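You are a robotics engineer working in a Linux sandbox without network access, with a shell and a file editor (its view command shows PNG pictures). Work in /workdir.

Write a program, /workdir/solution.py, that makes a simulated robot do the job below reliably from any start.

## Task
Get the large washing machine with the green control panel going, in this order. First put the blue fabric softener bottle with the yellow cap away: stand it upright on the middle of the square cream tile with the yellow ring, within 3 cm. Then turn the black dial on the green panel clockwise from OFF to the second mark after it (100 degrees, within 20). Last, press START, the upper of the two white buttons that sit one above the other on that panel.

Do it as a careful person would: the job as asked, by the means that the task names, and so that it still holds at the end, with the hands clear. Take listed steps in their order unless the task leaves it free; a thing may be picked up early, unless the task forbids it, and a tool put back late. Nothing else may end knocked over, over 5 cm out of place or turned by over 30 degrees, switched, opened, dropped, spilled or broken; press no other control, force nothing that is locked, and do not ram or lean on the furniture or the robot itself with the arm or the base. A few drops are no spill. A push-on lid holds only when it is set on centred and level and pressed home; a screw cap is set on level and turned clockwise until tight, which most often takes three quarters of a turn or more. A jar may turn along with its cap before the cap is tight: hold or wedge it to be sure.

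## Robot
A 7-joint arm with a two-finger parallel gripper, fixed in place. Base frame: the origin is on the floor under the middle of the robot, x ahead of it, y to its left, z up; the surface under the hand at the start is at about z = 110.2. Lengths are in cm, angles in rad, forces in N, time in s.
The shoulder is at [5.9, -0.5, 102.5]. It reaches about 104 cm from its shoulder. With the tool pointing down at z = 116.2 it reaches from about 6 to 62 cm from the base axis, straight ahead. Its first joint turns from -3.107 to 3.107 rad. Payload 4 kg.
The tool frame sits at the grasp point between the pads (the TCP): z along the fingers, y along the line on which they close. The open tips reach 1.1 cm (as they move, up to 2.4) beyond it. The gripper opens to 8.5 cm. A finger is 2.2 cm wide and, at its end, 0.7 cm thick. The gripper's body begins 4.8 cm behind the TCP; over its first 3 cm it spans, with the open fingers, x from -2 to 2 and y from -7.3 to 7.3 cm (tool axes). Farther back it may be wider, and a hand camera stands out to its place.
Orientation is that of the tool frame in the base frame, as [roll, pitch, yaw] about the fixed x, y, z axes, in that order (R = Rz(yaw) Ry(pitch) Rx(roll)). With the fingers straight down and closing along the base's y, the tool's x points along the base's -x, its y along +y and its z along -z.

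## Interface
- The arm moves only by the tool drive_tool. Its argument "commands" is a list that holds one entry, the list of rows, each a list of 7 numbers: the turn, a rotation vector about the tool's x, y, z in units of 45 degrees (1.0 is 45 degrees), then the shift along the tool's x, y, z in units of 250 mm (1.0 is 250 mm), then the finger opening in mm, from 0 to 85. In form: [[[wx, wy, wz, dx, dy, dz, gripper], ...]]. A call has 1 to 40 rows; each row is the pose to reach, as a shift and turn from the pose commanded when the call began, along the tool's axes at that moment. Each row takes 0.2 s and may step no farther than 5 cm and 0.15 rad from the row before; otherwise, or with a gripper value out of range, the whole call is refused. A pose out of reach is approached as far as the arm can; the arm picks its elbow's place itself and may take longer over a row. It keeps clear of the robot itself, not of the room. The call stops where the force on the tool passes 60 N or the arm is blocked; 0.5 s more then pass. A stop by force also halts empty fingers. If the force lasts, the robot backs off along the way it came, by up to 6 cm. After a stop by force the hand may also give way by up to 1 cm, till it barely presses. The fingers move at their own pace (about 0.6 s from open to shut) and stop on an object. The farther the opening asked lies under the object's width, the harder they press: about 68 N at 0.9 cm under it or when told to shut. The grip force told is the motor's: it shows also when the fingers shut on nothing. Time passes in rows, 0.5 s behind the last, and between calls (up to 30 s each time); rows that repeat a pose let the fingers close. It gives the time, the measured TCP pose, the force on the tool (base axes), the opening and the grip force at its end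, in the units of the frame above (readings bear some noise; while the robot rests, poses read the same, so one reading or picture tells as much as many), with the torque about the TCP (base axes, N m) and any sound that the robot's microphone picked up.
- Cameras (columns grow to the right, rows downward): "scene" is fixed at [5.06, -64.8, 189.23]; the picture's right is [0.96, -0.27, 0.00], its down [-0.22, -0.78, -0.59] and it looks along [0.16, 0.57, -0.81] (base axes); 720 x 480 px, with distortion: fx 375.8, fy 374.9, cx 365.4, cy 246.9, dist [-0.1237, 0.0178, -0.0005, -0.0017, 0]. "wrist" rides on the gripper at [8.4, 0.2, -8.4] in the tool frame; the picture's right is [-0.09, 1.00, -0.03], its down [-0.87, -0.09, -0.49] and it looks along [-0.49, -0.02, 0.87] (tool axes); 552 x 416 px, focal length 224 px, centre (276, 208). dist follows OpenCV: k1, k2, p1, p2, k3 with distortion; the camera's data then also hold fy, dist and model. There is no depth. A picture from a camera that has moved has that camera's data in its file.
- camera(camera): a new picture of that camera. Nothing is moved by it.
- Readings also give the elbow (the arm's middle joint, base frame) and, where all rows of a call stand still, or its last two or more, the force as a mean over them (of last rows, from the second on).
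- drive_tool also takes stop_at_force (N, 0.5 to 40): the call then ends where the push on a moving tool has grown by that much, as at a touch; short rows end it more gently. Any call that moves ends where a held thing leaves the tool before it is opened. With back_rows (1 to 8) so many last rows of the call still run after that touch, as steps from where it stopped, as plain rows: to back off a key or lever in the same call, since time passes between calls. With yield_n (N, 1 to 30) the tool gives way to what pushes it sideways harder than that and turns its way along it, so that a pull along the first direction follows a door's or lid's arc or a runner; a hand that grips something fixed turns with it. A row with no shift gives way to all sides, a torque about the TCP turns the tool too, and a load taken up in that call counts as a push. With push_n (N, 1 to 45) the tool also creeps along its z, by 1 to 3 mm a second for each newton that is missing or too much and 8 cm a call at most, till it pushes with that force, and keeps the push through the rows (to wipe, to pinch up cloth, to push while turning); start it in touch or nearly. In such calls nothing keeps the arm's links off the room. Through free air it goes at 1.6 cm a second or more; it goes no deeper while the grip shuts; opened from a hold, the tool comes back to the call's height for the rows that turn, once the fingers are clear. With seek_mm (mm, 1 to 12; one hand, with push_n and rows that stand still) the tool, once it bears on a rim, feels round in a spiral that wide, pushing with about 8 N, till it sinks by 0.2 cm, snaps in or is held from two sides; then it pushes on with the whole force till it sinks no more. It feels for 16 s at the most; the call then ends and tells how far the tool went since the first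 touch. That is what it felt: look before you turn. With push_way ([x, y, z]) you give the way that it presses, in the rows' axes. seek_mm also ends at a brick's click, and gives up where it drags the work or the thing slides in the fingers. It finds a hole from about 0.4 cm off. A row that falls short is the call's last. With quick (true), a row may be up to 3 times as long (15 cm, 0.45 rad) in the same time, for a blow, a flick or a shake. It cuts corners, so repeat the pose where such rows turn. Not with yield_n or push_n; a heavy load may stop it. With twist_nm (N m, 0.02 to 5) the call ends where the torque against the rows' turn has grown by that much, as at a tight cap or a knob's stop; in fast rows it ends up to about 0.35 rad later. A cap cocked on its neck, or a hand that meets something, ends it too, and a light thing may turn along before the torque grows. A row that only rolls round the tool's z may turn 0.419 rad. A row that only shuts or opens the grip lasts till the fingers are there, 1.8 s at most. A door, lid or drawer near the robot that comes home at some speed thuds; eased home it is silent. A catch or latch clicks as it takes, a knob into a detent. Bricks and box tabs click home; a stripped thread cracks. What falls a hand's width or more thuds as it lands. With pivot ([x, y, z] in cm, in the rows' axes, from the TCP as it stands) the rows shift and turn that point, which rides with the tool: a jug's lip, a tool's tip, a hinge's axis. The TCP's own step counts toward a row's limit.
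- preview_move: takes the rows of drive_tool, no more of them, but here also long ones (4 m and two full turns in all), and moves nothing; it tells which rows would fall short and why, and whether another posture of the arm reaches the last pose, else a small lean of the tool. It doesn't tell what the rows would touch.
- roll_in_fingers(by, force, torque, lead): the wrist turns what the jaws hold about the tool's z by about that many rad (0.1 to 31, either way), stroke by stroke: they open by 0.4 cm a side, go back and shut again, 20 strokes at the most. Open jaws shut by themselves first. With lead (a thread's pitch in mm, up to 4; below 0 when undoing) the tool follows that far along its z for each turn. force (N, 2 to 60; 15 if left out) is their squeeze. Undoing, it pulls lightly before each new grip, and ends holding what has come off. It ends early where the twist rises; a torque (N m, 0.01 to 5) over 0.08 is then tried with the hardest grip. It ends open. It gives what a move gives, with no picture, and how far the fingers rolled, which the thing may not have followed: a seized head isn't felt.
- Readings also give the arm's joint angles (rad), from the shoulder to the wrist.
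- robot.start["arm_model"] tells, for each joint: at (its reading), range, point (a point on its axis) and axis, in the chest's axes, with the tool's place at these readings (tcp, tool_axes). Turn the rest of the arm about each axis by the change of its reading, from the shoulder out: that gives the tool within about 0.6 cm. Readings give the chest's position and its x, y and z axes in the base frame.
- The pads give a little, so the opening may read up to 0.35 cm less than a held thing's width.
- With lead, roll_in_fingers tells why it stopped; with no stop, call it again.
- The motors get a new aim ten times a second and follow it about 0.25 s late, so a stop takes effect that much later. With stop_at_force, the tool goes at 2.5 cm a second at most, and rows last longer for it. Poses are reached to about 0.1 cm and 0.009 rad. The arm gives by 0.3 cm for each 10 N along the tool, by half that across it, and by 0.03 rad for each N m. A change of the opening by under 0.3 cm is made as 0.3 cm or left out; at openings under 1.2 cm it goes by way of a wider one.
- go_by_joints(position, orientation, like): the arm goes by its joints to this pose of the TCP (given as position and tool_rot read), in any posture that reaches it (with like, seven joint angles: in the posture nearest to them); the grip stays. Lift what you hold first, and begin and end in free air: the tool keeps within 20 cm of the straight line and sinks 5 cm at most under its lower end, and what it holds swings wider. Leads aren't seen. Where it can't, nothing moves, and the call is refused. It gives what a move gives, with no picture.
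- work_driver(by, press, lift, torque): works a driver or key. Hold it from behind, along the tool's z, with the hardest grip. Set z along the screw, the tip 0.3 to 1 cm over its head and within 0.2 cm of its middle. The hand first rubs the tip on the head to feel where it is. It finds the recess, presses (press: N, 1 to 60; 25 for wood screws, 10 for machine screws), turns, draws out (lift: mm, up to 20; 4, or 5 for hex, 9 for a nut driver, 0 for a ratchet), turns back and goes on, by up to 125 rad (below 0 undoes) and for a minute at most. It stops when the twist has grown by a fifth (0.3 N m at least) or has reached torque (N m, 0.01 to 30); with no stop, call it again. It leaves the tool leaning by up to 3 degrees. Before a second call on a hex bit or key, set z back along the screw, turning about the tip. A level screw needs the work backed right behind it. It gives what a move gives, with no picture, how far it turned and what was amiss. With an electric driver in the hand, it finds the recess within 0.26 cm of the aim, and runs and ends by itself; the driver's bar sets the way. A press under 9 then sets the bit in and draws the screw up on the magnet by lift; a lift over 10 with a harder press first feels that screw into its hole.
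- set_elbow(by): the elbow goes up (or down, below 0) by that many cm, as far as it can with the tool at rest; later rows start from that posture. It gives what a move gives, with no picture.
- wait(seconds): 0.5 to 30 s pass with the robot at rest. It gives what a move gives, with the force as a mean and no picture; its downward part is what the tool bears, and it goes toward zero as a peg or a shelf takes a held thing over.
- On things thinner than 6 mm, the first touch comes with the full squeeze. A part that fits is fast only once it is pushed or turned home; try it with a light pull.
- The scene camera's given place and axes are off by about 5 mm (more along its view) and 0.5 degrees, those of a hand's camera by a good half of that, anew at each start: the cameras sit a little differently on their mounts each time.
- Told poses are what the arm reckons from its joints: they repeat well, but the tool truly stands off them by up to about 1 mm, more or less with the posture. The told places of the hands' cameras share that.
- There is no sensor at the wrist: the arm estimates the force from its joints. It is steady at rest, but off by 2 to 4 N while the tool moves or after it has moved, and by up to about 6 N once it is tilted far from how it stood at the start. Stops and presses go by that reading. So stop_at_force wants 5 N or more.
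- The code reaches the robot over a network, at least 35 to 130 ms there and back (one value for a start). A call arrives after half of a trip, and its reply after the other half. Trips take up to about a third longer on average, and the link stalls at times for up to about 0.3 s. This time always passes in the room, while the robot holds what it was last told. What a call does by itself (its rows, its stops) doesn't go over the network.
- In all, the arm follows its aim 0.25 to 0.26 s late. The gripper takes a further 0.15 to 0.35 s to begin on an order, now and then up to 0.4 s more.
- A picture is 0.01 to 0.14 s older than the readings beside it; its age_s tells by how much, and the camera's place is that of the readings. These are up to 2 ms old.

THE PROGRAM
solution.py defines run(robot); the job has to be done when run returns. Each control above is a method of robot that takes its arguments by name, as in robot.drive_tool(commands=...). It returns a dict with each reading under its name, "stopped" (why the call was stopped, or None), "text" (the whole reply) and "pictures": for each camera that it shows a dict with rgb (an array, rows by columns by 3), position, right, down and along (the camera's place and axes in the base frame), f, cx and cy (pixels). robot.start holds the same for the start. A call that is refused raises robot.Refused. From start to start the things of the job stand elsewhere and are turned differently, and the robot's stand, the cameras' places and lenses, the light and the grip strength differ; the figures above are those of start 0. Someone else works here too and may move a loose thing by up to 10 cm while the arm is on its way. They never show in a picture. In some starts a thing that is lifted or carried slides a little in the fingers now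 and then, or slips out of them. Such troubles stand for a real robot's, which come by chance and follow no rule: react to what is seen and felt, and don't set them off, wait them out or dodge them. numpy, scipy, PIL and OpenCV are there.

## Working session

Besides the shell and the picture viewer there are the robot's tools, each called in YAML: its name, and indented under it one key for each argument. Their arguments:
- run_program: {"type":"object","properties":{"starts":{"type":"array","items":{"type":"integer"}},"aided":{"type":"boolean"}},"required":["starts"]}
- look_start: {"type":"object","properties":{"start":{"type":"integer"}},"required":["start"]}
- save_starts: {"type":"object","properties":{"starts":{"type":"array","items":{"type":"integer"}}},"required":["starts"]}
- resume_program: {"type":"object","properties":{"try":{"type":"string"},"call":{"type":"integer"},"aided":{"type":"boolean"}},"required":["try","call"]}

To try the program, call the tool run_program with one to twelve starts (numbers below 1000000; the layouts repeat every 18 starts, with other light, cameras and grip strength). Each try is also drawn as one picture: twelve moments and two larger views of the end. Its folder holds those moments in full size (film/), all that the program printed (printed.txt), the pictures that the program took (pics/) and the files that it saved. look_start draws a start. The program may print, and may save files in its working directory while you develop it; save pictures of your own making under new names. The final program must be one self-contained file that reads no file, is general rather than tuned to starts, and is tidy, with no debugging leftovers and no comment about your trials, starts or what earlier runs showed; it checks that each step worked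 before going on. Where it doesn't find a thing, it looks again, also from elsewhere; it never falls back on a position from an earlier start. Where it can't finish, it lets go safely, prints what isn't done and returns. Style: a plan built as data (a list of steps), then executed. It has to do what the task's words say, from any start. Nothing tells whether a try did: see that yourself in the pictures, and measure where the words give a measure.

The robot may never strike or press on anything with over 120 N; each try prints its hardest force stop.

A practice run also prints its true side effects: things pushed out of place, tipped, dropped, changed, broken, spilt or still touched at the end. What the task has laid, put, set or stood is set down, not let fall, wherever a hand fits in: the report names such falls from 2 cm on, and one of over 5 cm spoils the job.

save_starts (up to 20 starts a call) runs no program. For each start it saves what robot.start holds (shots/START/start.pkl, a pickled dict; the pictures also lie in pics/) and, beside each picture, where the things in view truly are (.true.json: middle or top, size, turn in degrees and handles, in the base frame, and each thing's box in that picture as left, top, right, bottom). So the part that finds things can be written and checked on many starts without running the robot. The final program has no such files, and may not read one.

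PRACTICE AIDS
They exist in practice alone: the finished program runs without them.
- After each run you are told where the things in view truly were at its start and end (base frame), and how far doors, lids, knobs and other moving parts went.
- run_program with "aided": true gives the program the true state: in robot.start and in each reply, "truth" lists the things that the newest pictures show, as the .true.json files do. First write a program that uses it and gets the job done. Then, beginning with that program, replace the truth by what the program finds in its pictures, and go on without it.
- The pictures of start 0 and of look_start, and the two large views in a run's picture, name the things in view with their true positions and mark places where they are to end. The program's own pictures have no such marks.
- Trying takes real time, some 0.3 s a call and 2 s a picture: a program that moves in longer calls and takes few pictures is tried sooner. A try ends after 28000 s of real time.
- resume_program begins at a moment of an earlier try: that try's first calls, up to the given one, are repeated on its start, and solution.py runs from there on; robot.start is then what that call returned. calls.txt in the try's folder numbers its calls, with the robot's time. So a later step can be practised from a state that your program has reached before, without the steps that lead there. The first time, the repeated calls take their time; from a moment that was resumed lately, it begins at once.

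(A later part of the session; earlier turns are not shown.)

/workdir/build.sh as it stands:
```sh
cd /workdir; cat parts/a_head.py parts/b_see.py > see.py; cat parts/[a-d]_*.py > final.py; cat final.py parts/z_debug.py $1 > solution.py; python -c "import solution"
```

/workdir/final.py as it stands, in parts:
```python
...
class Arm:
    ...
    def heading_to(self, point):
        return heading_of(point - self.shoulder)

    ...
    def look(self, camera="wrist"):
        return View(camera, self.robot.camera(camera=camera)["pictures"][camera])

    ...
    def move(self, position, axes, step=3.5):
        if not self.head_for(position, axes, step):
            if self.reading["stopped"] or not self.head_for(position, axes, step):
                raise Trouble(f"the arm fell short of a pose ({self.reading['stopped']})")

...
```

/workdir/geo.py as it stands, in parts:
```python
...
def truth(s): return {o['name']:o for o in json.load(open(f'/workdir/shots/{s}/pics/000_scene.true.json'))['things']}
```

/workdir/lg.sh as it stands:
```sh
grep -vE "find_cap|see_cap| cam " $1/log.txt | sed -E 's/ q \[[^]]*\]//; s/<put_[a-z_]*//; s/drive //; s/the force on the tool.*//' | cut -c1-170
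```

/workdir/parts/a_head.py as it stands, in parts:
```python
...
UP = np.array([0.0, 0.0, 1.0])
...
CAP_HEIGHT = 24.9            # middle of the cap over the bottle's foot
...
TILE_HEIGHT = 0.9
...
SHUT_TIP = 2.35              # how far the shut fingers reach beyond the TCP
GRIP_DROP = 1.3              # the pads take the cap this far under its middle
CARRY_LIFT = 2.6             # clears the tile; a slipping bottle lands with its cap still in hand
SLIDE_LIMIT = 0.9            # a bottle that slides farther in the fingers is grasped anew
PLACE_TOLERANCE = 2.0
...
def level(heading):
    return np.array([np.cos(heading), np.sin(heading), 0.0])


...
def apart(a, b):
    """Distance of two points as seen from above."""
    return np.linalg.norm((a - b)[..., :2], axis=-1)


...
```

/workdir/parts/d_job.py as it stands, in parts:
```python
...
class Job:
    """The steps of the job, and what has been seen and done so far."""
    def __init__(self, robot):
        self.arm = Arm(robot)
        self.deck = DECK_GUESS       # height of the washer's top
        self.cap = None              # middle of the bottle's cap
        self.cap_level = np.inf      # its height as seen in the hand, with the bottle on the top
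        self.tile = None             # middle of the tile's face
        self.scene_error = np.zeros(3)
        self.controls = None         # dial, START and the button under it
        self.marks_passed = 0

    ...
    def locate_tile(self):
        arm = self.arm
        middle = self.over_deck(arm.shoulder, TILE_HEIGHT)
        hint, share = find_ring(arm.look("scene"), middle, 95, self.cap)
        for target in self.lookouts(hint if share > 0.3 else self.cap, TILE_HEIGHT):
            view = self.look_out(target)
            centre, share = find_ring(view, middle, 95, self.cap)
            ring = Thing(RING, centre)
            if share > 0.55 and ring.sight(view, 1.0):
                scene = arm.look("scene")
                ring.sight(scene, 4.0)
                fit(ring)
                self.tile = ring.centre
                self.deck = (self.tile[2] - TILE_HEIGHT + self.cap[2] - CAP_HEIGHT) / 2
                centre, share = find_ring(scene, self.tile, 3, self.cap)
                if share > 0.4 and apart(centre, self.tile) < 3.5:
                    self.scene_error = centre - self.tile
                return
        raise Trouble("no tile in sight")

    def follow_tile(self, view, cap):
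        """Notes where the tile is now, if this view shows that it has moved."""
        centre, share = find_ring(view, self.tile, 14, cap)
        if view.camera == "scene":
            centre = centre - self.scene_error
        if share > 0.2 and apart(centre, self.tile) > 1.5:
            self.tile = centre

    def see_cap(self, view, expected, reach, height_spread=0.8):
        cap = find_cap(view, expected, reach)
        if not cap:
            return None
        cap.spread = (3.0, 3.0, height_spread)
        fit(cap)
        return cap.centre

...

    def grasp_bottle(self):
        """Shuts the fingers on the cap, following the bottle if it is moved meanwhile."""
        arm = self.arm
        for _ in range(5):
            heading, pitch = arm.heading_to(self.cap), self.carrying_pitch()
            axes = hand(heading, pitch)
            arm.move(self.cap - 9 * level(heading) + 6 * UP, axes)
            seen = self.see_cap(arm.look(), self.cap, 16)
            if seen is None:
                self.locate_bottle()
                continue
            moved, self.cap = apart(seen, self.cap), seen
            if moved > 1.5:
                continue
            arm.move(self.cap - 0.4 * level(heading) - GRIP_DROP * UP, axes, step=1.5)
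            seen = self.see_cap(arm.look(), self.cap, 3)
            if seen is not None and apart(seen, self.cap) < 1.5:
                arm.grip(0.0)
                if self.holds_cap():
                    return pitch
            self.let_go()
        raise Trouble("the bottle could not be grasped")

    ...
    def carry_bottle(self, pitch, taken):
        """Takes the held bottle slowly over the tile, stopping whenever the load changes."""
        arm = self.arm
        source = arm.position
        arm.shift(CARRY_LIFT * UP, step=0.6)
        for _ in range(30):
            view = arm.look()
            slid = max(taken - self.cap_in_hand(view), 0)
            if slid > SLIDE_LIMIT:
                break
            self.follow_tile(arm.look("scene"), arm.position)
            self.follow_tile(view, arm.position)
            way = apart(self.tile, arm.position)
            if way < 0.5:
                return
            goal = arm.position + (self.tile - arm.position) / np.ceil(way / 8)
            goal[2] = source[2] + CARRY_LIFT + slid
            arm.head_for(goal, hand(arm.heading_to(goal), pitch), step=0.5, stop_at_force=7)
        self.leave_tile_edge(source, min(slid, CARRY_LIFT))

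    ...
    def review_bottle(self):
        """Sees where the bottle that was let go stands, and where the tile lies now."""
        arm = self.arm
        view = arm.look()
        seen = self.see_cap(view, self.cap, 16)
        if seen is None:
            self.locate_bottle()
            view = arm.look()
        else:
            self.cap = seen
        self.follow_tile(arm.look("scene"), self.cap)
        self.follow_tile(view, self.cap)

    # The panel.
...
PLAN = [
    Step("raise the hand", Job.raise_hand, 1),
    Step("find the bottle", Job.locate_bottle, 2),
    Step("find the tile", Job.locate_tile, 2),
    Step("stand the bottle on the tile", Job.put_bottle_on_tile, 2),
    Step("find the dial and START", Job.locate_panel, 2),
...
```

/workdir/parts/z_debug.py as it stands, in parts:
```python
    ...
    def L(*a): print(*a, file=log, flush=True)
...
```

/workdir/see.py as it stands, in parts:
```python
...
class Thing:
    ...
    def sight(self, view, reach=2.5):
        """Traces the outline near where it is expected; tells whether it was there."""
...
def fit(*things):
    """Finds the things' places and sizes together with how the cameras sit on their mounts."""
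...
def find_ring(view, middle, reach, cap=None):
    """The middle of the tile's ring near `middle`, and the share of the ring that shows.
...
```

```bash
cd /workdir && for s in 201 206 211; do echo == $s; sh lg.sh runs/026_start$s | grep -v "find_ring" | awk '/locate_tile ->/{p=1} p{print} /put_bottle_on_tile ->/{exit}' | cut -c1-140; done
```

```text
== 201
     locate_tile -> None cap [ 59.05 -57.78 134.89] tile [ 20.32 -60.37 110.72] deck 109.901 [0.   0.75 0.  ]
     carrying_pitch -> 0.419
23 head_for<move<grasp_bottle t 28.0 [53.03, -51.06, 140.85] F [0.3, -1.5, -0.9] w 8.51 0.0   
25 head_for<move<grasp_bottle t 30.3 [58.72, -57.7, 133.38] F [-0.9, -1.2, 0.2] w 8.51 0.0   
27 grip<grasp_bottle t 32.6 [58.73, -57.59, 133.38] F [1.1, 0.2, -0.4] w 4.83 85.6   
     cap_in_hand -> 0.630
29 shift<carry_bottle t 35.3 [58.68, -57.63, 136.01] F [1.1, -1.8, -10.4] w 4.83 85.7   
     cap_in_hand -> 0.583
32 head_for<carry_bottle t 39.3 [51.09, -58.12, 136.07] F [1.1, -2.3, -10.8] w 4.83 85.7   
     cap_in_hand -> 0.560
35 head_for<carry_bottle t 41.1 [49.83, -58.1, 136.7] F [0.9, -1.0, 3.0] w 4.88 1.0  stopped in row 5: 
     cap_in_hand -> -2.252
37 shift<set_down t 43.2 [49.78, -58.05, 136.54] F [0.5, -2.5, 0.9] w 4.88 86.7  stopped in row 7: 
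     cap_in_hand -> -1.955
39 grip<let_go t 45.3 [49.82, -58.24, 136.24] F [-1.0, -1.3, -0.7] w 5.76 0.0   
40 grip<let_go t 46.5 [49.88, -58.18, 136.26] F [-1.2, -0.6, -0.9] w 8.51 0.1   
41 shift<let_go t 48.7 [44.52, -50.94, 143.59] F [-0.1, -3.7, 0.3] w 8.51 0.0   
     carrying_pitch -> 0.489
44 head_for<move<grasp_bottle t 49.9 [44.82, -51.59, 141.06] F [-0.1, -1.1, -0.5] w 8.51 0.1   
46 head_for<move<grasp_bottle t 52.3 [50.05, -58.58, 133.42] F [0.0, -0.2, 0.3] w 8.51 0.1   
48 grip<grasp_bottle t 54.5 [50.02, -58.53, 133.42] F [1.5, 0.9, 0.6] w 4.88 83.8   
     cap_in_hand -> 0.918
50 shift<carry_bottle t 57.0 [50.07, -58.5, 135.95] F [-0.2, -2.2, -11.3] w 4.83 82.9   
     cap_in_hand -> 0.881
53 head_for<carry_bottle t 60.8 [42.6, -59.0, 136.16] F [0.5, -0.5, -12.4] w 4.83 82.8   
     cap_in_hand -> 0.898
56 head_for<carry_bottle t 64.8 [35.15, -59.45, 136.03] F [0.6, -0.9, -13.1] w 4.83 82.0   
     cap_in_hand -> 0.801
59 head_for<carry_bottle t 69.4 [27.76, -59.92, 136.06] F [-0.9, -2.8, -9.8] w 4.83 83.0   
     cap_in_hand -> 0.801
62 head_for<carry_bottle t 73.3 [20.28, -60.32, 136.21] F [-0.7, -1.6, -11.1] w 4.83 82.9   
     cap_in_hand -> 0.786
65 shift<set_down t 77.0 [20.23, -60.28, 134.35] F [-1.6, -3.0, -5.7] w 4.83 82.3  stopped in row 14: 
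     cap_in_hand -> 0.809
67 grip<let_go t 79.5 [20.28, -60.35, 134.19] F [0.5, -1.7, -1.5] w 5.68 0.0   
68 grip<let_go t 80.7 [20.24, -60.27, 134.2] F [0.2, -0.9, -1.2] w 8.48 0.1   
69 shift<let_go t 82.9 [18.32, -51.57, 141.57] F [-0.5, -3.3, -1.3] w 8.48 0.0   
     put_bottle_on_tile -> None cap [ 20.22 -61.05 135.59] tile [ 20.32 -60.37 110.72] deck 109.901 [0.   0.75 0.  ]
== 206
     locate_tile -> None cap [ 69.72  -8.21 135.32] tile [ 50.39 -30.61 111.08] deck 110.298 [-0.5   0.75  0.  ]
     carrying_pitch -> 0.489
14 head_for<move<grasp_bottle t 20.0 [60.71, -7.08, 141.36] F [-2.3, -0.4, 0.9] w 8.53 0.1   
16 head_for<move<grasp_bottle t 22.4 [69.41, -8.37, 133.74] F [-1.0, 0.4, -0.7] w 8.53 0.0   
18 grip<grasp_bottle t 24.6 [69.39, -8.38, 133.77] F [-0.7, 0.6, -0.8] w 4.89 19.1   
     cap_in_hand -> 0.658
20 shift<carry_bottle t 27.0 [69.34, -8.37, 136.93] F [0.1, 0.8, 3.9] w 4.89 19.9   
     cap_in_hand -> -2.079
22 shift<set_down t 29.3 [69.36, -8.37, 136.93] F [-2.2, -0.6, -4.7] w 4.89 19.6  stopped in row 8: 
     cap_in_hand -> -2.040
24 grip<let_go t 30.6 [69.45, -8.34, 136.89] F [-0.6, 1.8, 0.7] w 5.67 0.1   
25 grip<let_go t 31.8 [69.45, -8.33, 136.88] F [-0.6, 1.9, 1.0] w 8.48 0.1   
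26 shift<let_go t 33.9 [60.58, -7.2, 144.11] F [-1.6, -0.3, -0.2] w 8.48 0.0   
     carrying_pitch -> 0.489
29 head_for<move<grasp_bottle t 35.1 [60.84, -6.93, 141.49] F [-1.3, -0.2, -0.6] w 8.48 0.1   
31 head_for<move<grasp_bottle t 37.4 [69.56, -8.18, 133.98] F [-1.6, -0.2, 0.0] w 8.48 0.1   
33 grip<grasp_bottle t 39.5 [69.6, -8.11, 133.99] F [-0.2, 2.2, 0.1] w 4.84 19.8   
     cap_in_hand -> 0.492
35 shift<carry_bottle t 41.9 [69.61, -8.07, 136.64] F [-0.8, -0.8, -10.5] w 4.84 19.6   
     cap_in_hand -> 0.535
38 head_for<carry_bottle t 45.9 [64.74, -13.65, 136.6] F [0.4, -0.1, -9.5] w 4.84 19.4   
     cap_in_hand -> 0.453
41 head_for<carry_bottle t 50.5 [59.99, -19.37, 136.51] F [-2.2, 1.0, -9.5] w 4.84 20.1   
     cap_in_hand -> 0.530
44 head_for<carry_bottle t 54.3 [55.16, -24.97, 136.62] F [-2.4, 0.8, -9.2] w 4.84 19.7   
     cap_in_hand -> 0.543
47 head_for<carry_bottle t 58.2 [50.36, -30.52, 136.5] F [-2.2, 2.5, -9.2] w 4.84 19.8   
     cap_in_hand -> 0.523
50 shift<set_down t 61.5 [50.32, -30.42, 134.89] F [-2.8, -0.6, -4.5] w 4.84 19.8  stopped in row 12: 
     cap_in_hand -> 0.515
52 grip<let_go t 63.9 [50.3, -30.41, 134.79] F [-1.3, 0.6, 0.2] w 5.64 0.2   
53 grip<let_go t 65.3 [50.29, -30.42, 134.8] F [-1.1, 0.5, -0.1] w 8.53 0.1   
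54 shift<let_go t 67.5 [43.01, -25.42, 142.17] F [-1.5, 0.8, -0.2] w 8.53 0.0   
     put_bottle_on_tile -> None cap [ 51.06 -30.61 135.85] tile [ 50.39 -30.61 111.08] deck 110.298 [-0.5   0.75  0.  ]
== 211
     locate_tile -> None cap [ 47.44  33.61 135.61] tile [ 52.88  15.95 111.36] deck 110.586 [ 0.5 -1.5  0. ]
     carrying_pitch -> 0.489
13 head_for<move<grasp_bottle t 15.8 [40.48, 28.09, 141.5] F [-0.2, 0.0, 1.2] w 8.53 0.1   
15 head_for<move<grasp_bottle t 18.1 [47.21, 33.62, 134.27] F [1.1, -1.1, 1.0] w 8.53 0.0   
17 grip<grasp_bottle t 20.5 [47.22, 33.49, 134.38] F [2.2, -2.5, 2.7] w 4.93 89.8   
     cap_in_hand -> 0.864
19 shift<carry_bottle t 22.7 [47.23, 33.4, 137.12] F [1.3, -1.8, 2.7] w 4.97 94.9   
     cap_in_hand -> -1.429
21 shift<set_down t 24.5 [47.24, 33.43, 137.13] F [-0.4, -1.4, 1.6] w 4.97 96.0  stopped in row 6: 
     cap_in_hand -> -1.447
23 grip<let_go t 25.9 [47.28, 33.63, 137.13] F [0.6, -0.5, 1.0] w 5.76 0.2   
24 grip<let_go t 27.1 [47.25, 33.6, 137.12] F [0.8, -0.7, 1.6] w 8.53 0.0   
25 shift<let_go t 29.2 [40.26, 27.89, 144.42] F [1.5, 0.0, -0.2] w 8.53 0.0   
     carrying_pitch -> 0.489
28 head_for<move<grasp_bottle t 30.3 [40.35, 28.22, 141.52] F [0.4, -1.0, 1.2] w 8.53 0.1   
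30 head_for<move<grasp_bottle t 32.6 [46.91, 33.8, 134.1] F [0.7, -0.3, 0.6] w 8.53 0.1   
32 grip<grasp_bottle t 34.6 [46.94, 33.65, 134.32] F [0.4, -2.1, 3.6] w 4.93 93.7   
     cap_in_hand -> 0.947
34 shift<carry_bottle t 37.0 [46.9, 33.8, 136.78] F [0.4, 0.3, -10.0] w 4.93 93.2   
     cap_in_hand -> 0.950
37 head_for<carry_bottle t 40.5 [48.95, 27.87, 136.88] F [0.7, 0.2, -7.5] w 4.93 92.3   
     cap_in_hand -> 1.031
40 head_for<carry_bottle t 43.9 [50.93, 21.91, 136.91] F [0.6, 0.8, -9.0] w 4.82 83.1   
     cap_in_hand -> 0.770
43 head_for<carry_bottle t 47.3 [52.82, 15.82, 137.1] F [0.7, -1.3, -10.0] w 4.82 83.2   
     cap_in_hand -> 0.702
46 shift<set_down t 50.7 [52.79, 15.92, 135.51] F [-0.6, -0.9, -4.8] w 4.82 83.4  stopped in row 12: 
     cap_in_hand -> 0.708
48 grip<let_go t 53.1 [52.85, 15.94, 135.4] F [0.3, -0.7, 1.2] w 5.69 0.1   
49 grip<let_go t 54.5 [52.84, 15.94, 135.41] F [0.2, -0.7, 1.2] w 8.53 0.1   
50 shift<let_go t 56.7 [44.3, 13.05, 142.75] F [2.0, -0.7, 0.4] w 8.53 0.1   
     put_bottle_on_tile -> None cap [ 53.07  16.42 136.5 ] tile [ 52.88  15.95 111.36] deck 110.586 [ 0.5 -1.5  0. ]
```

```bash
cd /workdir && python - <<'EOF'
import re
p='parts/d_job.py'; s=open(p).read()
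s=s.replace('''        self.scene_error = np.zeros(3)
''','''        self.scene_error = None      # how far from there the scene camera sees it
''')
s=s.replace('''                scene = arm.look("scene")
                ring.sight(scene, 4.0)
                fit(ring)
                self.tile = ring.centre
                self.deck = (self.tile[2] - TILE_HEIGHT + self.cap[2] - CAP_HEIGHT) / 2
                centre, share = find_ring(scene, self.tile, 3, self.cap)
                if share > 0.4 and apart(centre, self.tile) < 3.5:
                    self.scene_error = centre - self.tile
                return
''','''                scene = arm.look("scene")
                ring.sight(scene, 4.0)
                fit(ring)
                self.tile = ring.centre
                self.deck = (self.tile[2] - TILE_HEIGHT + self.cap[2] - CAP_HEIGHT) / 2
                self.follow_tile(view, scene, self.cap)
                return
''')
a=s.index('    def follow_tile'); b=s.index('    def see_cap')
s=s[:a]+'''    def follow_tile(self, view, scene, cap):
        """Notes a move of the tile. The scene view stands in while the wrist's is blocked."""
        centre, share = find_ring(view, self.tile, 14, cap)
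        scene_centre, scene_share = find_ring(scene, self.tile, 14, cap)
        if min(share, scene_share) > 0.45 and apart(centre, scene_centre) < 7:
            self.scene_error = scene_centre - centre
        elif share <= 0.2 and self.scene_error is not None:
            centre, share = scene_centre - self.scene_error, scene_share
        if share > 0.2 and apart(centre, self.tile) > 1.5:
            self.tile = centre

'''+s[b:]
s=s.replace('''            self.follow_tile(arm.look("scene"), arm.position)
            self.follow_tile(view, arm.position)
            way = apart(self.tile, arm.position)
            if way < 0.5:
                return
            goal = arm.position + (self.tile - arm.position) / np.ceil(way / 8)
''','''            self.follow_tile(view, arm.look("scene"), arm.position)
            goal = self.grip_point(self.tile)
            way = apart(goal, arm.position)
            if way < 0.5:
                return
            goal = arm.position + (goal - arm.position) / np.ceil(way / 8)
''')
s=s.replace('''        self.follow_tile(arm.look("scene"), self.cap)
        self.follow_tile(view, self.cap)
''','''        self.follow_tile(view, arm.look("scene"), self.cap)
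''')
s=s.replace('''            arm.move(self.cap - 0.4 * level(heading) - GRIP_DROP * UP, axes, step=1.5)
''','''            arm.move(self.grip_point(self.cap), axes, step=1.5)
''')
s=s.replace('''    def grasp_bottle(self):''','''    def grip_point(self, cap):
        return cap - GRIP_SHORT * level(self.arm.heading_to(cap)) - GRIP_DROP * UP

    def grasp_bottle(self):''')
open(p,'w').write(s)
p='parts/a_head.py'; s=open(p).read()
s=s.replace('''GRIP_DROP = 1.3              # the pads take the cap this far under its middle
''','''GRIP_DROP = 1.3              # the pads take the cap this far under its middle
GRIP_SHORT = 0.4             # and this far before it
''')
open(p,'w').write(s)
EOF
cat > parts/h_moved.py <<'EOF'


def _hook(L):
    import os, re, time
    rng = np.random.default_rng(int(time.time() * 1e3) % 100000 + os.getpid())
    old = Job.put_bottle_on_tile
    done = []
    def put(job):
        if not done:
            done.append(1)
            a, b = rng.uniform(0, 2 * np.pi, 2); r = rng.uniform(6, 10, 2)
            job.cap = job.cap + r[0] * level(a); job.tile = job.tile + r[1] * level(b)
            L('OFFSETS', r[0] * level(a), r[1] * level(b)); print('belief offsets', r[0] * level(a), r[1] * level(b))
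        return old(job)
    PLAN[3] = PLAN[3]._replace(action=put)
    del PLAN[4:]
EOF
sh build.sh parts/h_moved.py; ls runs/026_start203
```

```text
calls.txt
film
film.png
log.txt
pics
printed.txt
solution.py
```

run_program:
  starts: [203,212,213,214,215,216]
  aided: true

```text
start 203: the program ran to its end; ended at 51 s after 42 calls; force stops 0; side effects: none; picture: runs/027_start203/film.png
truly, at the start (base frame, cm): fabric softener middle [65.8, 0.3, 124.3], turned -111.0 degrees; glazed wall tile middle [71.3, -27.7, 111.6], turned -175.0 degrees; large washer cycle dial middle [93.2, 20.2, 120.2], turned to 0.0 degrees (shut 0.0, open 250.0); large washer start button middle [93.4, -12.8, 120.8], slid to -0.0 (shut 0.0, open 0.3); large washer lid middle [61.0, -4.9, 110.7], turned to -0.0 degrees (shut 0.0, open 100.0); lid middle [65.8, 0.3, 136.0], turned -111.0 degrees; enamel dish middle [78.0, 13.1, 113.0], turned 143.0 degrees
truly, at the end (base frame, cm): fabric softener middle [71.4, -28.0, 125.2], turned -134.0 degrees; glazed wall tile middle [71.2, -27.7, 111.6], turned -175.0 degrees; large washer cycle dial middle [93.2, 20.2, 120.2], turned to 0.0 degrees (shut 0.0, open 250.0); large washer start button middle [93.4, -12.8, 120.8], slid to -0.0 (shut 0.0, open 0.3); lid middle [71.4, -28.0, 136.9], turned -134.0 degrees; hanging rag middle [95.3, -12.2, 157.0], its own corners [[99.5, -12.6, 142.4], [91.0, -9.9, 141.8], [89.8, -11.2, 142.8], [99.1, -13.2, 141.8]], 8% lying open; large washer lid middle [61.0, -4.9, 110.7], turned to -0.0 degrees (shut 0.0, open 100.0); large washer extra rinse button middle [91.3, -12.8, 115.1], slid to -0.0 (shut 0.0, open 0.3)
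truly, parts that move: large washer cycle dial turns from 0 (shut) to 250 (open) degrees: 0 at the start, 0 to 0 on the way, 0 at the end; large washer start button slides from 0 (shut) to 3 (open) mm: -0 at the start, -0 to -0 on the way, -0 at the end; large washer lid turns from 0 (shut) to 100 (open) degrees: -0 at the start, -0 to -0 on the way, -0 at the end; large washer temperature button slides from 0 (shut) to 3 (open) mm: -0 at the start, -0 to -0 on the way, -0 at the end; large washer extra rinse button slides from 0 (shut) to 3 (open) mm: -0 at the start, -0 to -0 on the way, -0 at the end
belief offsets [-8.6  3.1  0. ] [-7.54  4.87  0.  ]
Done: the bottle is on the tile, the dial is set and the machine is running.

start 212: the program ran to its end; ended at 52 s after 40 calls; force stops 0; side effects: none; picture: runs/027_start212/film.png
truly, at the start (base frame, cm): fabric softener middle [76.9, -4.4, 123.0], turned -90.0 degrees; glazed wall tile middle [71.9, -26.9, 110.3], turned -159.0 degrees; large washer cycle dial middle [93.9, 23.1, 118.8], turned to 0.0 degrees (shut 0.0, open 250.0); large washer start button middle [96.2, -9.8, 119.5], slid to -0.0 (shut 0.0, open 0.3); large washer lid middle [63.4, -3.9, 109.3], turned to -0.0 degrees (shut 0.0, open 100.0); enamel dish middle [69.0, 14.9, 111.6], turned 132.0 degrees
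truly, at the end (base frame, cm): fabric softener middle [72.2, -26.7, 123.9], turned -108.0 degrees; glazed wall tile middle [71.9, -26.8, 110.3], turned -159.0 degrees; large washer cycle dial middle [93.9, 23.1, 118.8], turned to 0.0 degrees (shut 0.0, open 250.0); large washer start button middle [96.2, -9.8, 119.5], slid to -0.0 (shut 0.0, open 0.3); lid middle [72.2, -26.7, 135.6], turned -108.0 degrees; large washer lid middle [63.4, -3.9, 109.3], turned to -0.0 degrees (shut 0.0, open 100.0); hanging rag middle [98.1, -9.1, 155.7], its own corners [[102.3, -9.3, 141.1], [93.6, -7.0, 140.4], [92.5, -8.5, 141.5], [101.9, -9.9, 140.5]], 8% lying open; clothespin jaw middle [90.6, -8.0, 169.1], turned to 7.0 degrees (shut 0.0, open 14.0); plastic clothespin middle [90.7, -7.3, 169.0], turned 79.0 degrees; clothespin jaw middle [92.1, -8.3, 169.0], turned to 7.5 degrees (shut 0.0, open 14.0); large washer extra rinse button middle [94.1, -9.9, 113.8], slid to -0.0 (shut 0.0, open 0.3)
truly, parts that move: large washer cycle dial turns from 0 (shut) to 250 (open) degrees: 0 at the start, 0 to 0 on the way, 0 at the end; large washer start button slides from 0 (shut) to 3 (open) mm: -0 at the start, -0 to -0 on the way, -0 at the end; large washer lid turns from 0 (shut) to 100 (open) degrees: -0 at the start, -0 to -0 on the way, -0 at the end; clothespin jaw turns from 0 (shut) to 14 (open) degrees: 7 at the start, 7 to 7 on the way, 7 at the end; clothespin jaw turns from 0 (shut) to 14 (open) degrees: 7.5 at the start, 7.5 to 7.5 on the way, 7.5 at the end; large washer temperature button slides from 0 (shut) to 3 (open) mm: -0 at the start, -0 to -0 on the way, -0 at the end; large washer extra rinse button slides from 0 (shut) to 3 (open) mm: -0 at the start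, -0 to -0 on the way, -0 at the end
belief offsets [-7.7  2.5  0. ] [ 5.5  -7.13  0.  ]
Done: the bottle is on the tile, the dial is set and the machine is running.

start 213: the program ran to its end; ended at 52 s after 43 calls; force stops 0; side effects: none; picture: runs/027_start213/film.png
truly, at the start (base frame, cm): fabric softener middle [79.3, -24.3, 122.6], turned -79.0 degrees; glazed wall tile middle [57.3, -33.2, 109.9], turned 157.0 degrees; large washer cycle dial middle [94.5, 13.6, 118.5], turned to 0.0 degrees (shut 0.0, open 250.0); large washer lid middle [61.3, -10.1, 109.0], turned to -0.0 degrees (shut 0.0, open 100.0); enamel dish middle [66.2, 4.1, 111.3], turned -143.0 degrees
truly, at the end (base frame, cm): fabric softener middle [57.0, -32.8, 123.5], turned -95.0 degrees; glazed wall tile middle [57.3, -33.0, 109.9], turned 157.0 degrees; large washer cycle dial middle [94.5, 13.6, 118.5], turned to 0.0 degrees (shut 0.0, open 250.0); large washer start button middle [93.4, -19.4, 119.1], slid to -0.0 (shut 0.0, open 0.3); lid middle [57.0, -32.8, 135.2], turned -95.0 degrees; large washer lid middle [61.3, -10.1, 109.0], turned to -0.0 degrees (shut 0.0, open 100.0)
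truly, parts that move: large washer cycle dial turns from 0 (shut) to 250 (open) degrees: 0 at the start, 0 to 0 on the way, 0 at the end; large washer lid turns from 0 (shut) to 100 (open) degrees: -0 at the start, -0 to -0 on the way, -0 at the end; large washer start button slides from 0 (shut) to 3 (open) mm: -0 at the start, -0 to -0 on the way, -0 at the end; large washer temperature button slides from 0 (shut) to 3 (open) mm: -0 at the start, -0 to -0 on the way, -0 at the end; large washer extra rinse button slides from 0 (shut) to 3 (open) mm: -0 at the start, -0 to -0 on the way, -0 at the end
belief offsets [ 7.46 -2.37  0.  ] [5.83 4.3  0.  ]
Done: the bottle is on the tile, the dial is set and the machine is running.

start 214: the program ran to its end; ended at 62 s after 52 calls; force stops 0; side effects: none; picture: runs/027_start214/film.png
truly, at the start (base frame, cm): fabric softener middle [85.0, -5.9, 123.4], turned -81.0 degrees; glazed wall tile middle [48.4, -28.1, 110.7], turned 179.0 degrees; large washer cycle dial middle [95.5, 17.4, 119.3], turned to 0.0 degrees (shut 0.0, open 250.0); large washer start button middle [94.4, -15.6, 119.9], slid to -0.0 (shut 0.0, open 0.3); enamel dish middle [47.8, 15.5, 112.1], turned 135.0 degrees; large washer lid middle [62.4, -6.3, 109.8], turned to -0.0 degrees (shut 0.0, open 100.0)
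truly, at the end (base frame, cm): fabric softener middle [48.4, -27.5, 124.3], turned -111.0 degrees; glazed wall tile middle [48.4, -28.1, 110.7], turned 179.0 degrees; large washer cycle dial middle [95.5, 17.4, 119.3], turned to 0.0 degrees (shut 0.0, open 250.0); large washer start button middle [94.4, -15.6, 119.9], slid to -0.0 (shut 0.0, open 0.3); lid middle [48.4, -27.5, 136.0], turned -111.0 degrees; large washer lid middle [62.4, -6.3, 109.8], turned to -0.0 degrees (shut 0.0, open 100.0)
truly, parts that move: large washer cycle dial turns from 0 (shut) to 250 (open) degrees: 0 at the start, 0 to 0 on the way, 0 at the end; large washer start button slides from 0 (shut) to 3 (open) mm: -0 at the start, -0 to -0 on the way, -0 at the end; large washer lid turns from 0 (shut) to 100 (open) degrees: -0 at the start, -0 to -0 on the way, -0 at the end; clothespin jaw turns from 0 (shut) to 14 (open) degrees: -0 at the start, -0 to -0 on the way, -0 at the end; clothespin jaw turns from 0 (shut) to 14 (open) degrees: -0 at the start, -0 to -0 on the way, -0 at the end; large washer extra rinse button slides from 0 (shut) to 3 (open) mm: -0 at the start, -0 to -0 on the way, -0 at the end; large washer temperature button slides from 0 (shut) to 3 (open) mm: -0 at the start, -0 to -0 on the way, -0 at the end; clothespin jaw turns from 0 (shut) to 14 (open) degrees: -0 at the start, -0 to -0 on the way, -0 at the end
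belief offsets [ 7.13 -3.99  0.  ] [ 0.38 -6.02  0.  ]
Done: the bottle is on the tile, the dial is set and the machine is running.

start 215: the program ran to its end; ended at 54 s after 42 calls; force stops 0; side effects: none; picture: runs/027_start215/film.png
truly, at the start (base frame, cm): fabric softener middle [47.9, -42.1, 123.6], turned -121.0 degrees; glazed wall tile middle [18.9, -52.1, 110.9], turned 135.0 degrees; large washer cycle dial middle [86.2, -45.6, 119.4], turned to 0.0 degrees (shut 0.0, open 250.0); large washer start button middle [65.1, -71.1, 120.1], slid to -0.0 (shut 0.0, open 0.3); enamel dish middle [52.2, -17.9, 112.2], turned 169.0 degrees; black cabinet right door middle [83.8, -2.4, 111.1], turned to 0.0 degrees (shut 0.0, open 80.0)
truly, at the end (base frame, cm): fabric softener middle [19.1, -51.8, 124.5], turned -152.0 degrees; glazed wall tile middle [18.9, -52.1, 110.9], turned 135.0 degrees; large washer cycle dial middle [86.2, -45.6, 119.4], turned to 0.0 degrees (shut 0.0, open 250.0); large washer start button middle [65.1, -71.1, 120.1], slid to -0.0 (shut 0.0, open 0.3); lid middle [19.1, -51.8, 136.2], turned -152.0 degrees; large washer lid middle [45.4, -44.2, 110.0], turned to -0.0 degrees (shut 0.0, open 100.0)
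truly, parts that move: large washer cycle dial turns from 0 (shut) to 250 (open) degrees: 0 at the start, 0 to 0 on the way, 0 at the end; large washer start button slides from 0 (shut) to 3 (open) mm: -0 at the start, -0 to -0 on the way, -0 at the end; black cabinet right door turns from 0 (shut) to 80 (open) degrees: 0 at the start, 0 to 0 on the way, 0 at the end; large washer lid turns from 0 (shut) to 100 (open) degrees: -0 at the start, -0 to -0 on the way, -0 at the end; large washer temperature button slides from 0 (shut) to 3 (open) mm: -0 at the start, -0 to -0 on the way, -0 at the end; large washer extra rinse button slides from 0 (shut) to 3 (open) mm: -0 at the start, -0 to -0 on the way, -0 at the end
belief offsets [-4.75 -6.62  0.  ] [5.69 5.   0.  ]
Done: the bottle is on the tile, the dial is set and the machine is running.

start 216: the program ran to its end; ended at 50 s after 42 calls; force stops 0; side effects: none; picture: runs/027_start216/film.png
truly, at the start (base frame, cm): fabric softener middle [70.7, -16.8, 123.4], turned -110.0 degrees; glazed wall tile middle [46.8, -33.9, 110.7], turned 155.0 degrees; large washer cycle dial middle [96.3, 10.4, 119.2], turned to 0.0 degrees (shut 0.0, open 250.0); large washer start button middle [94.2, -22.5, 119.9], slid to -0.0 (shut 0.0, open 0.3); enamel dish middle [46.9, 4.0, 112.0], turned 167.0 degrees; large washer lid middle [62.5, -12.4, 109.8], turned to -0.0 degrees (shut 0.0, open 100.0); lid middle [70.7, -16.8, 135.1], turned -110.0 degrees
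truly, at the end (base frame, cm): fabric softener middle [46.9, -34.0, 124.3], turned -136.0 degrees; glazed wall tile middle [46.9, -34.0, 110.7], turned 155.0 degrees; large washer cycle dial middle [96.3, 10.4, 119.2], turned to 0.0 degrees (shut 0.0, open 250.0); large washer start button middle [94.2, -22.5, 119.9], slid to -0.0 (shut 0.0, open 0.3); lid middle [46.9, -34.0, 136.0], turned -136.0 degrees; large washer lid middle [62.5, -12.4, 109.8], turned to -0.0 degrees (shut 0.0, open 100.0); enamel dish middle [46.9, 4.0, 112.0], turned 167.0 degrees
truly, parts that move: large washer cycle dial turns from 0 (shut) to 250 (open) degrees: 0 at the start, 0 to 0 on the way, 0 at the end; large washer start button slides from 0 (shut) to 3 (open) mm: -0 at the start, -0 to -0 on the way, -0 at the end; large washer lid turns from 0 (shut) to 100 (open) degrees: -0 at the start, -0 to -0 on the way, -0 at the end; large washer extra rinse button slides from 0 (shut) to 3 (open) mm: -0 at the start, -0 to -0 on the way, -0 at the end; large washer temperature button slides from 0 (shut) to 3 (open) mm: -0 at the start, -0 to -0 on the way, -0 at the end
belief offsets [-4.92 -8.38  0.  ] [-0.73 -7.62  0.  ]
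Done: the bottle is on the tile, the dial is set and the machine is running.
```

```bash
cd /workdir && cat geo.py | head -30; python - <<'EOF'
import geo, os, numpy as np
np.set_printoptions(precision=1, suppress=True)
for s in sorted(map(int,os.listdir('shots')), key=lambda s:(s%18,s)):
    T=geo.truth(s)
    if 'enamel dish' not in T: print(s,'no dish'); continue
    b=np.array(T['fabric softener']['centre'][:2]); t=np.array(T['glazed wall tile']['centre'][:2]); d=np.array(T['enamel dish']['centre'][:2])
    P=np.linspace(b,t,100); D=np.linalg.norm(P-d,axis=1)
    print(s%18,s,b,t,d,'min %.1f at %d'%(D.min(),D.argmin()), T['enamel dish'].get('size'))
EOF
```

```text
import numpy as np, cv2, pickle, json
from PIL import Image
def proj(c,P):
    P=np.asarray(P,float)-np.array(c['position'])
    z=P@np.array(c['along']); x=P@np.array(c['right'])/z; y=P@np.array(c['down'])/z
    if 'dist' in c:
        k1,k2,p1,p2,k3=c['dist']; r=x*x+y*y; g=1+k1*r+k2*r*r+k3*r**3
        x,y=x*g+2*p1*x*y+p2*(r+2*x*x), y*g+p1*(r+2*y*y)+2*p2*x*y
    return np.stack([c['f']*x+c['cx'],c.get('fy',c['f'])*y+c['cy']],-1)
def rect(c,o,u,v,ur,vr,res,grid=True,gamma=1):
    U,V=np.meshgrid(np.arange(ur[0],ur[1],1/res),np.arange(vr[1],vr[0],-1/res))
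    q=proj(c,np.array(o)+U[...,None]*u+V[...,None]*v).astype('f4')
    im=cv2.remap(c['rgb'],q[...,0],q[...,1],cv2.INTER_CUBIC)
    im=(255*(im/255)**gamma).astype('uint8')
    if grid:
        im[::res,::2]=(255,0,0); im[::2,::res]=(255,0,0)
        im[int(vr[1]*res)%(5*res)::5*res]=(255,0,255); im[:,int(-ur[0]*res)%(5*res)::5*res]=(255,0,255)
    return im
def load(f):
    c=json.load(open(f[:-4]+'.json')); c={k:(np.array(v) if isinstance(v,list) else v) for k,v in c.items()}
    c['rgb']=np.array(Image.open(f).convert('RGB')); return c
def ray(c,px):
    K=np.array([[c['f'],0,c['cx']],[0,c.get('fy',c['f']),c['cy']],[0,0,1.]])
    q=cv2.undistortPoints(np.array(px,float).reshape(-1,1,2),K,np.array(c.get('dist',np.zeros(5)),float))[:,0]
    d=q[:,:1]*c['right']+q[:,1:]*c['down']+c['along']; return (d/np.linalg.norm(d,axis=1,keepdims=True))[0]
def tri(obs):
    A=np.zeros((3,3));b=np.zeros(3)
    for c,px in obs:
        d=ray(c,px);M=np.eye(3)-np.outer(d,d);A+=M;b+=M@c['position']
    return np.linalg.solve(A,b)
0 0 [ 70.7 -16.8] [ 46.8 -33.9] [46.9  4. ] min 30.8 at 24 [12.4, 12.1, 3.6]
0 18 [ 70.7 -16.8] [ 46.8 -33.9] [46.9  4. ] min 30.8 at 24 [12.4, 12.1, 3.6]
0 36 [ 70.7 -16.8] [ 46.8 -33.9] [46.9  4. ] min 30.8 at 24 [12.4, 12.1, 3.6]
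0 54 [ 70.7 -16.8] [ 46.8 -33.9] [46.9  4. ] min 30.8 at 24 [12.4, 12.1, 3.6]
1 1 [76.7  5.7] [ 70.6 -18.5] [63.5 17.8] min 17.9 at 0 [12.4, 12.1, 3.6]
1 19 [76.7  5.7] [ 70.6 -18.5] [63.5 17.8] min 17.9 at 0 [12.4, 12.1, 3.6]
2 no dish
20 no dish
3 no dish
21 no dish
4 no dish
22 no dish
5 5 [65.8  0.3] [ 71.3 -27.7] [78.  13.1] min 17.7 at 0 [12.4, 12.1, 3.6]
5 23 [65.8  0.3] [ 71.3 -27.7] [78.  13.1] min 17.7 at 0 [12.4, 12.1, 3.6]
6 6 [ 55.5 -10.6] [ 65.1 -30.8] [65.   8.3] min 21.2 at 0 [12.4, 12.1, 3.6]
6 24 [ 55.5 -10.6] [ 65.1 -30.8] [65.   8.3] min 21.2 at 0 [12.4, 12.1, 3.6]
7 7 [ 33.9 -44.3] [ 12.4 -59.4] [ 49.1 -30.5] min 20.5 at 0 [12.4, 12.1, 3.6]
7 25 [ 33.9 -44.3] [ 12.4 -59.4] [ 49.1 -30.5] min 20.5 at 0 [12.4, 12.1, 3.6]
8 8 [69.6 -8.6] [ 50.1 -30.9] [53.5 14.2] min 27.9 at 0 [12.4, 12.1, 3.6]
8 26 [69.6 -8.6] [ 50.1 -30.9] [53.5 14.2] min 27.9 at 0 [12.4, 12.1, 3.6]
9 9 [ 42.9 -62.1] [  7.3 -53.8] [ 42.3 -25.3] min 35.7 at 24 [12.4, 12.1, 3.6]
9 27 [ 42.9 -62.1] [  7.3 -53.8] [ 42.3 -25.3] min 35.7 at 24 [12.4, 12.1, 3.6]
10 10 [82.6  4.4] [ 62.2 -27.2] [62.4 18.1] min 24.4 at 0 [12.4, 12.1, 3.6]
10 28 [82.6  4.4] [ 62.2 -27.2] [62.4 18.1] min 24.4 at 0 [12.4, 12.1, 3.6]
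11 11 [64.9  1. ] [ 69.4 -21.3] [66.8 21.4] min 20.5 at 0 [12.4, 12.1, 3.6]
11 29 [64.9  1. ] [ 69.4 -21.3] [66.8 21.4] min 20.5 at 0 [12.4, 12.1, 3.6]
12 no dish
30 no dish
13 no dish
31 no dish
14 14 [76.9 -4.4] [ 71.9 -26.9] [69.  14.9] min 20.9 at 0 [12.4, 12.1, 3.6]
14 32 [76.9 -4.4] [ 71.9 -26.9] [69.  14.9] min 20.9 at 0 [12.4, 12.1, 3.6]
15 15 [ 79.3 -24.3] [ 57.3 -33.2] [66.2  4.1] min 31.2 at 6 [12.4, 12.1, 3.6]
15 33 [ 79.3 -24.3] [ 57.3 -33.2] [66.2  4.1] min 31.2 at 6 [12.4, 12.1, 3.6]
16 16 [85.  -5.9] [ 48.4 -28.1] [47.8 15.5] min 37.6 at 48 [12.4, 12.1, 3.6]
16 34 [85.  -5.9] [ 48.4 -28.1] [47.8 15.5] min 37.6 at 48 [12.4, 12.1, 3.6]
17 17 [ 47.9 -42.1] [ 18.9 -52.1] [ 52.2 -17.9] min 24.6 at 0 [12.4, 12.1, 3.6]
17 35 [ 47.9 -42.1] [ 18.9 -52.1] [ 52.2 -17.9] min 24.6 at 0 [12.4, 12.1, 3.6]
```

```bash
cd /workdir && sh build.sh && ls parts && grep -c _hook solution.py
```

```text
a_head.py
b_see.py
c_move.py
d_job.py
h_drop.py
h_moved.py
h_neck.py
h_res.py
h_slide.py
z_debug.py
1
```

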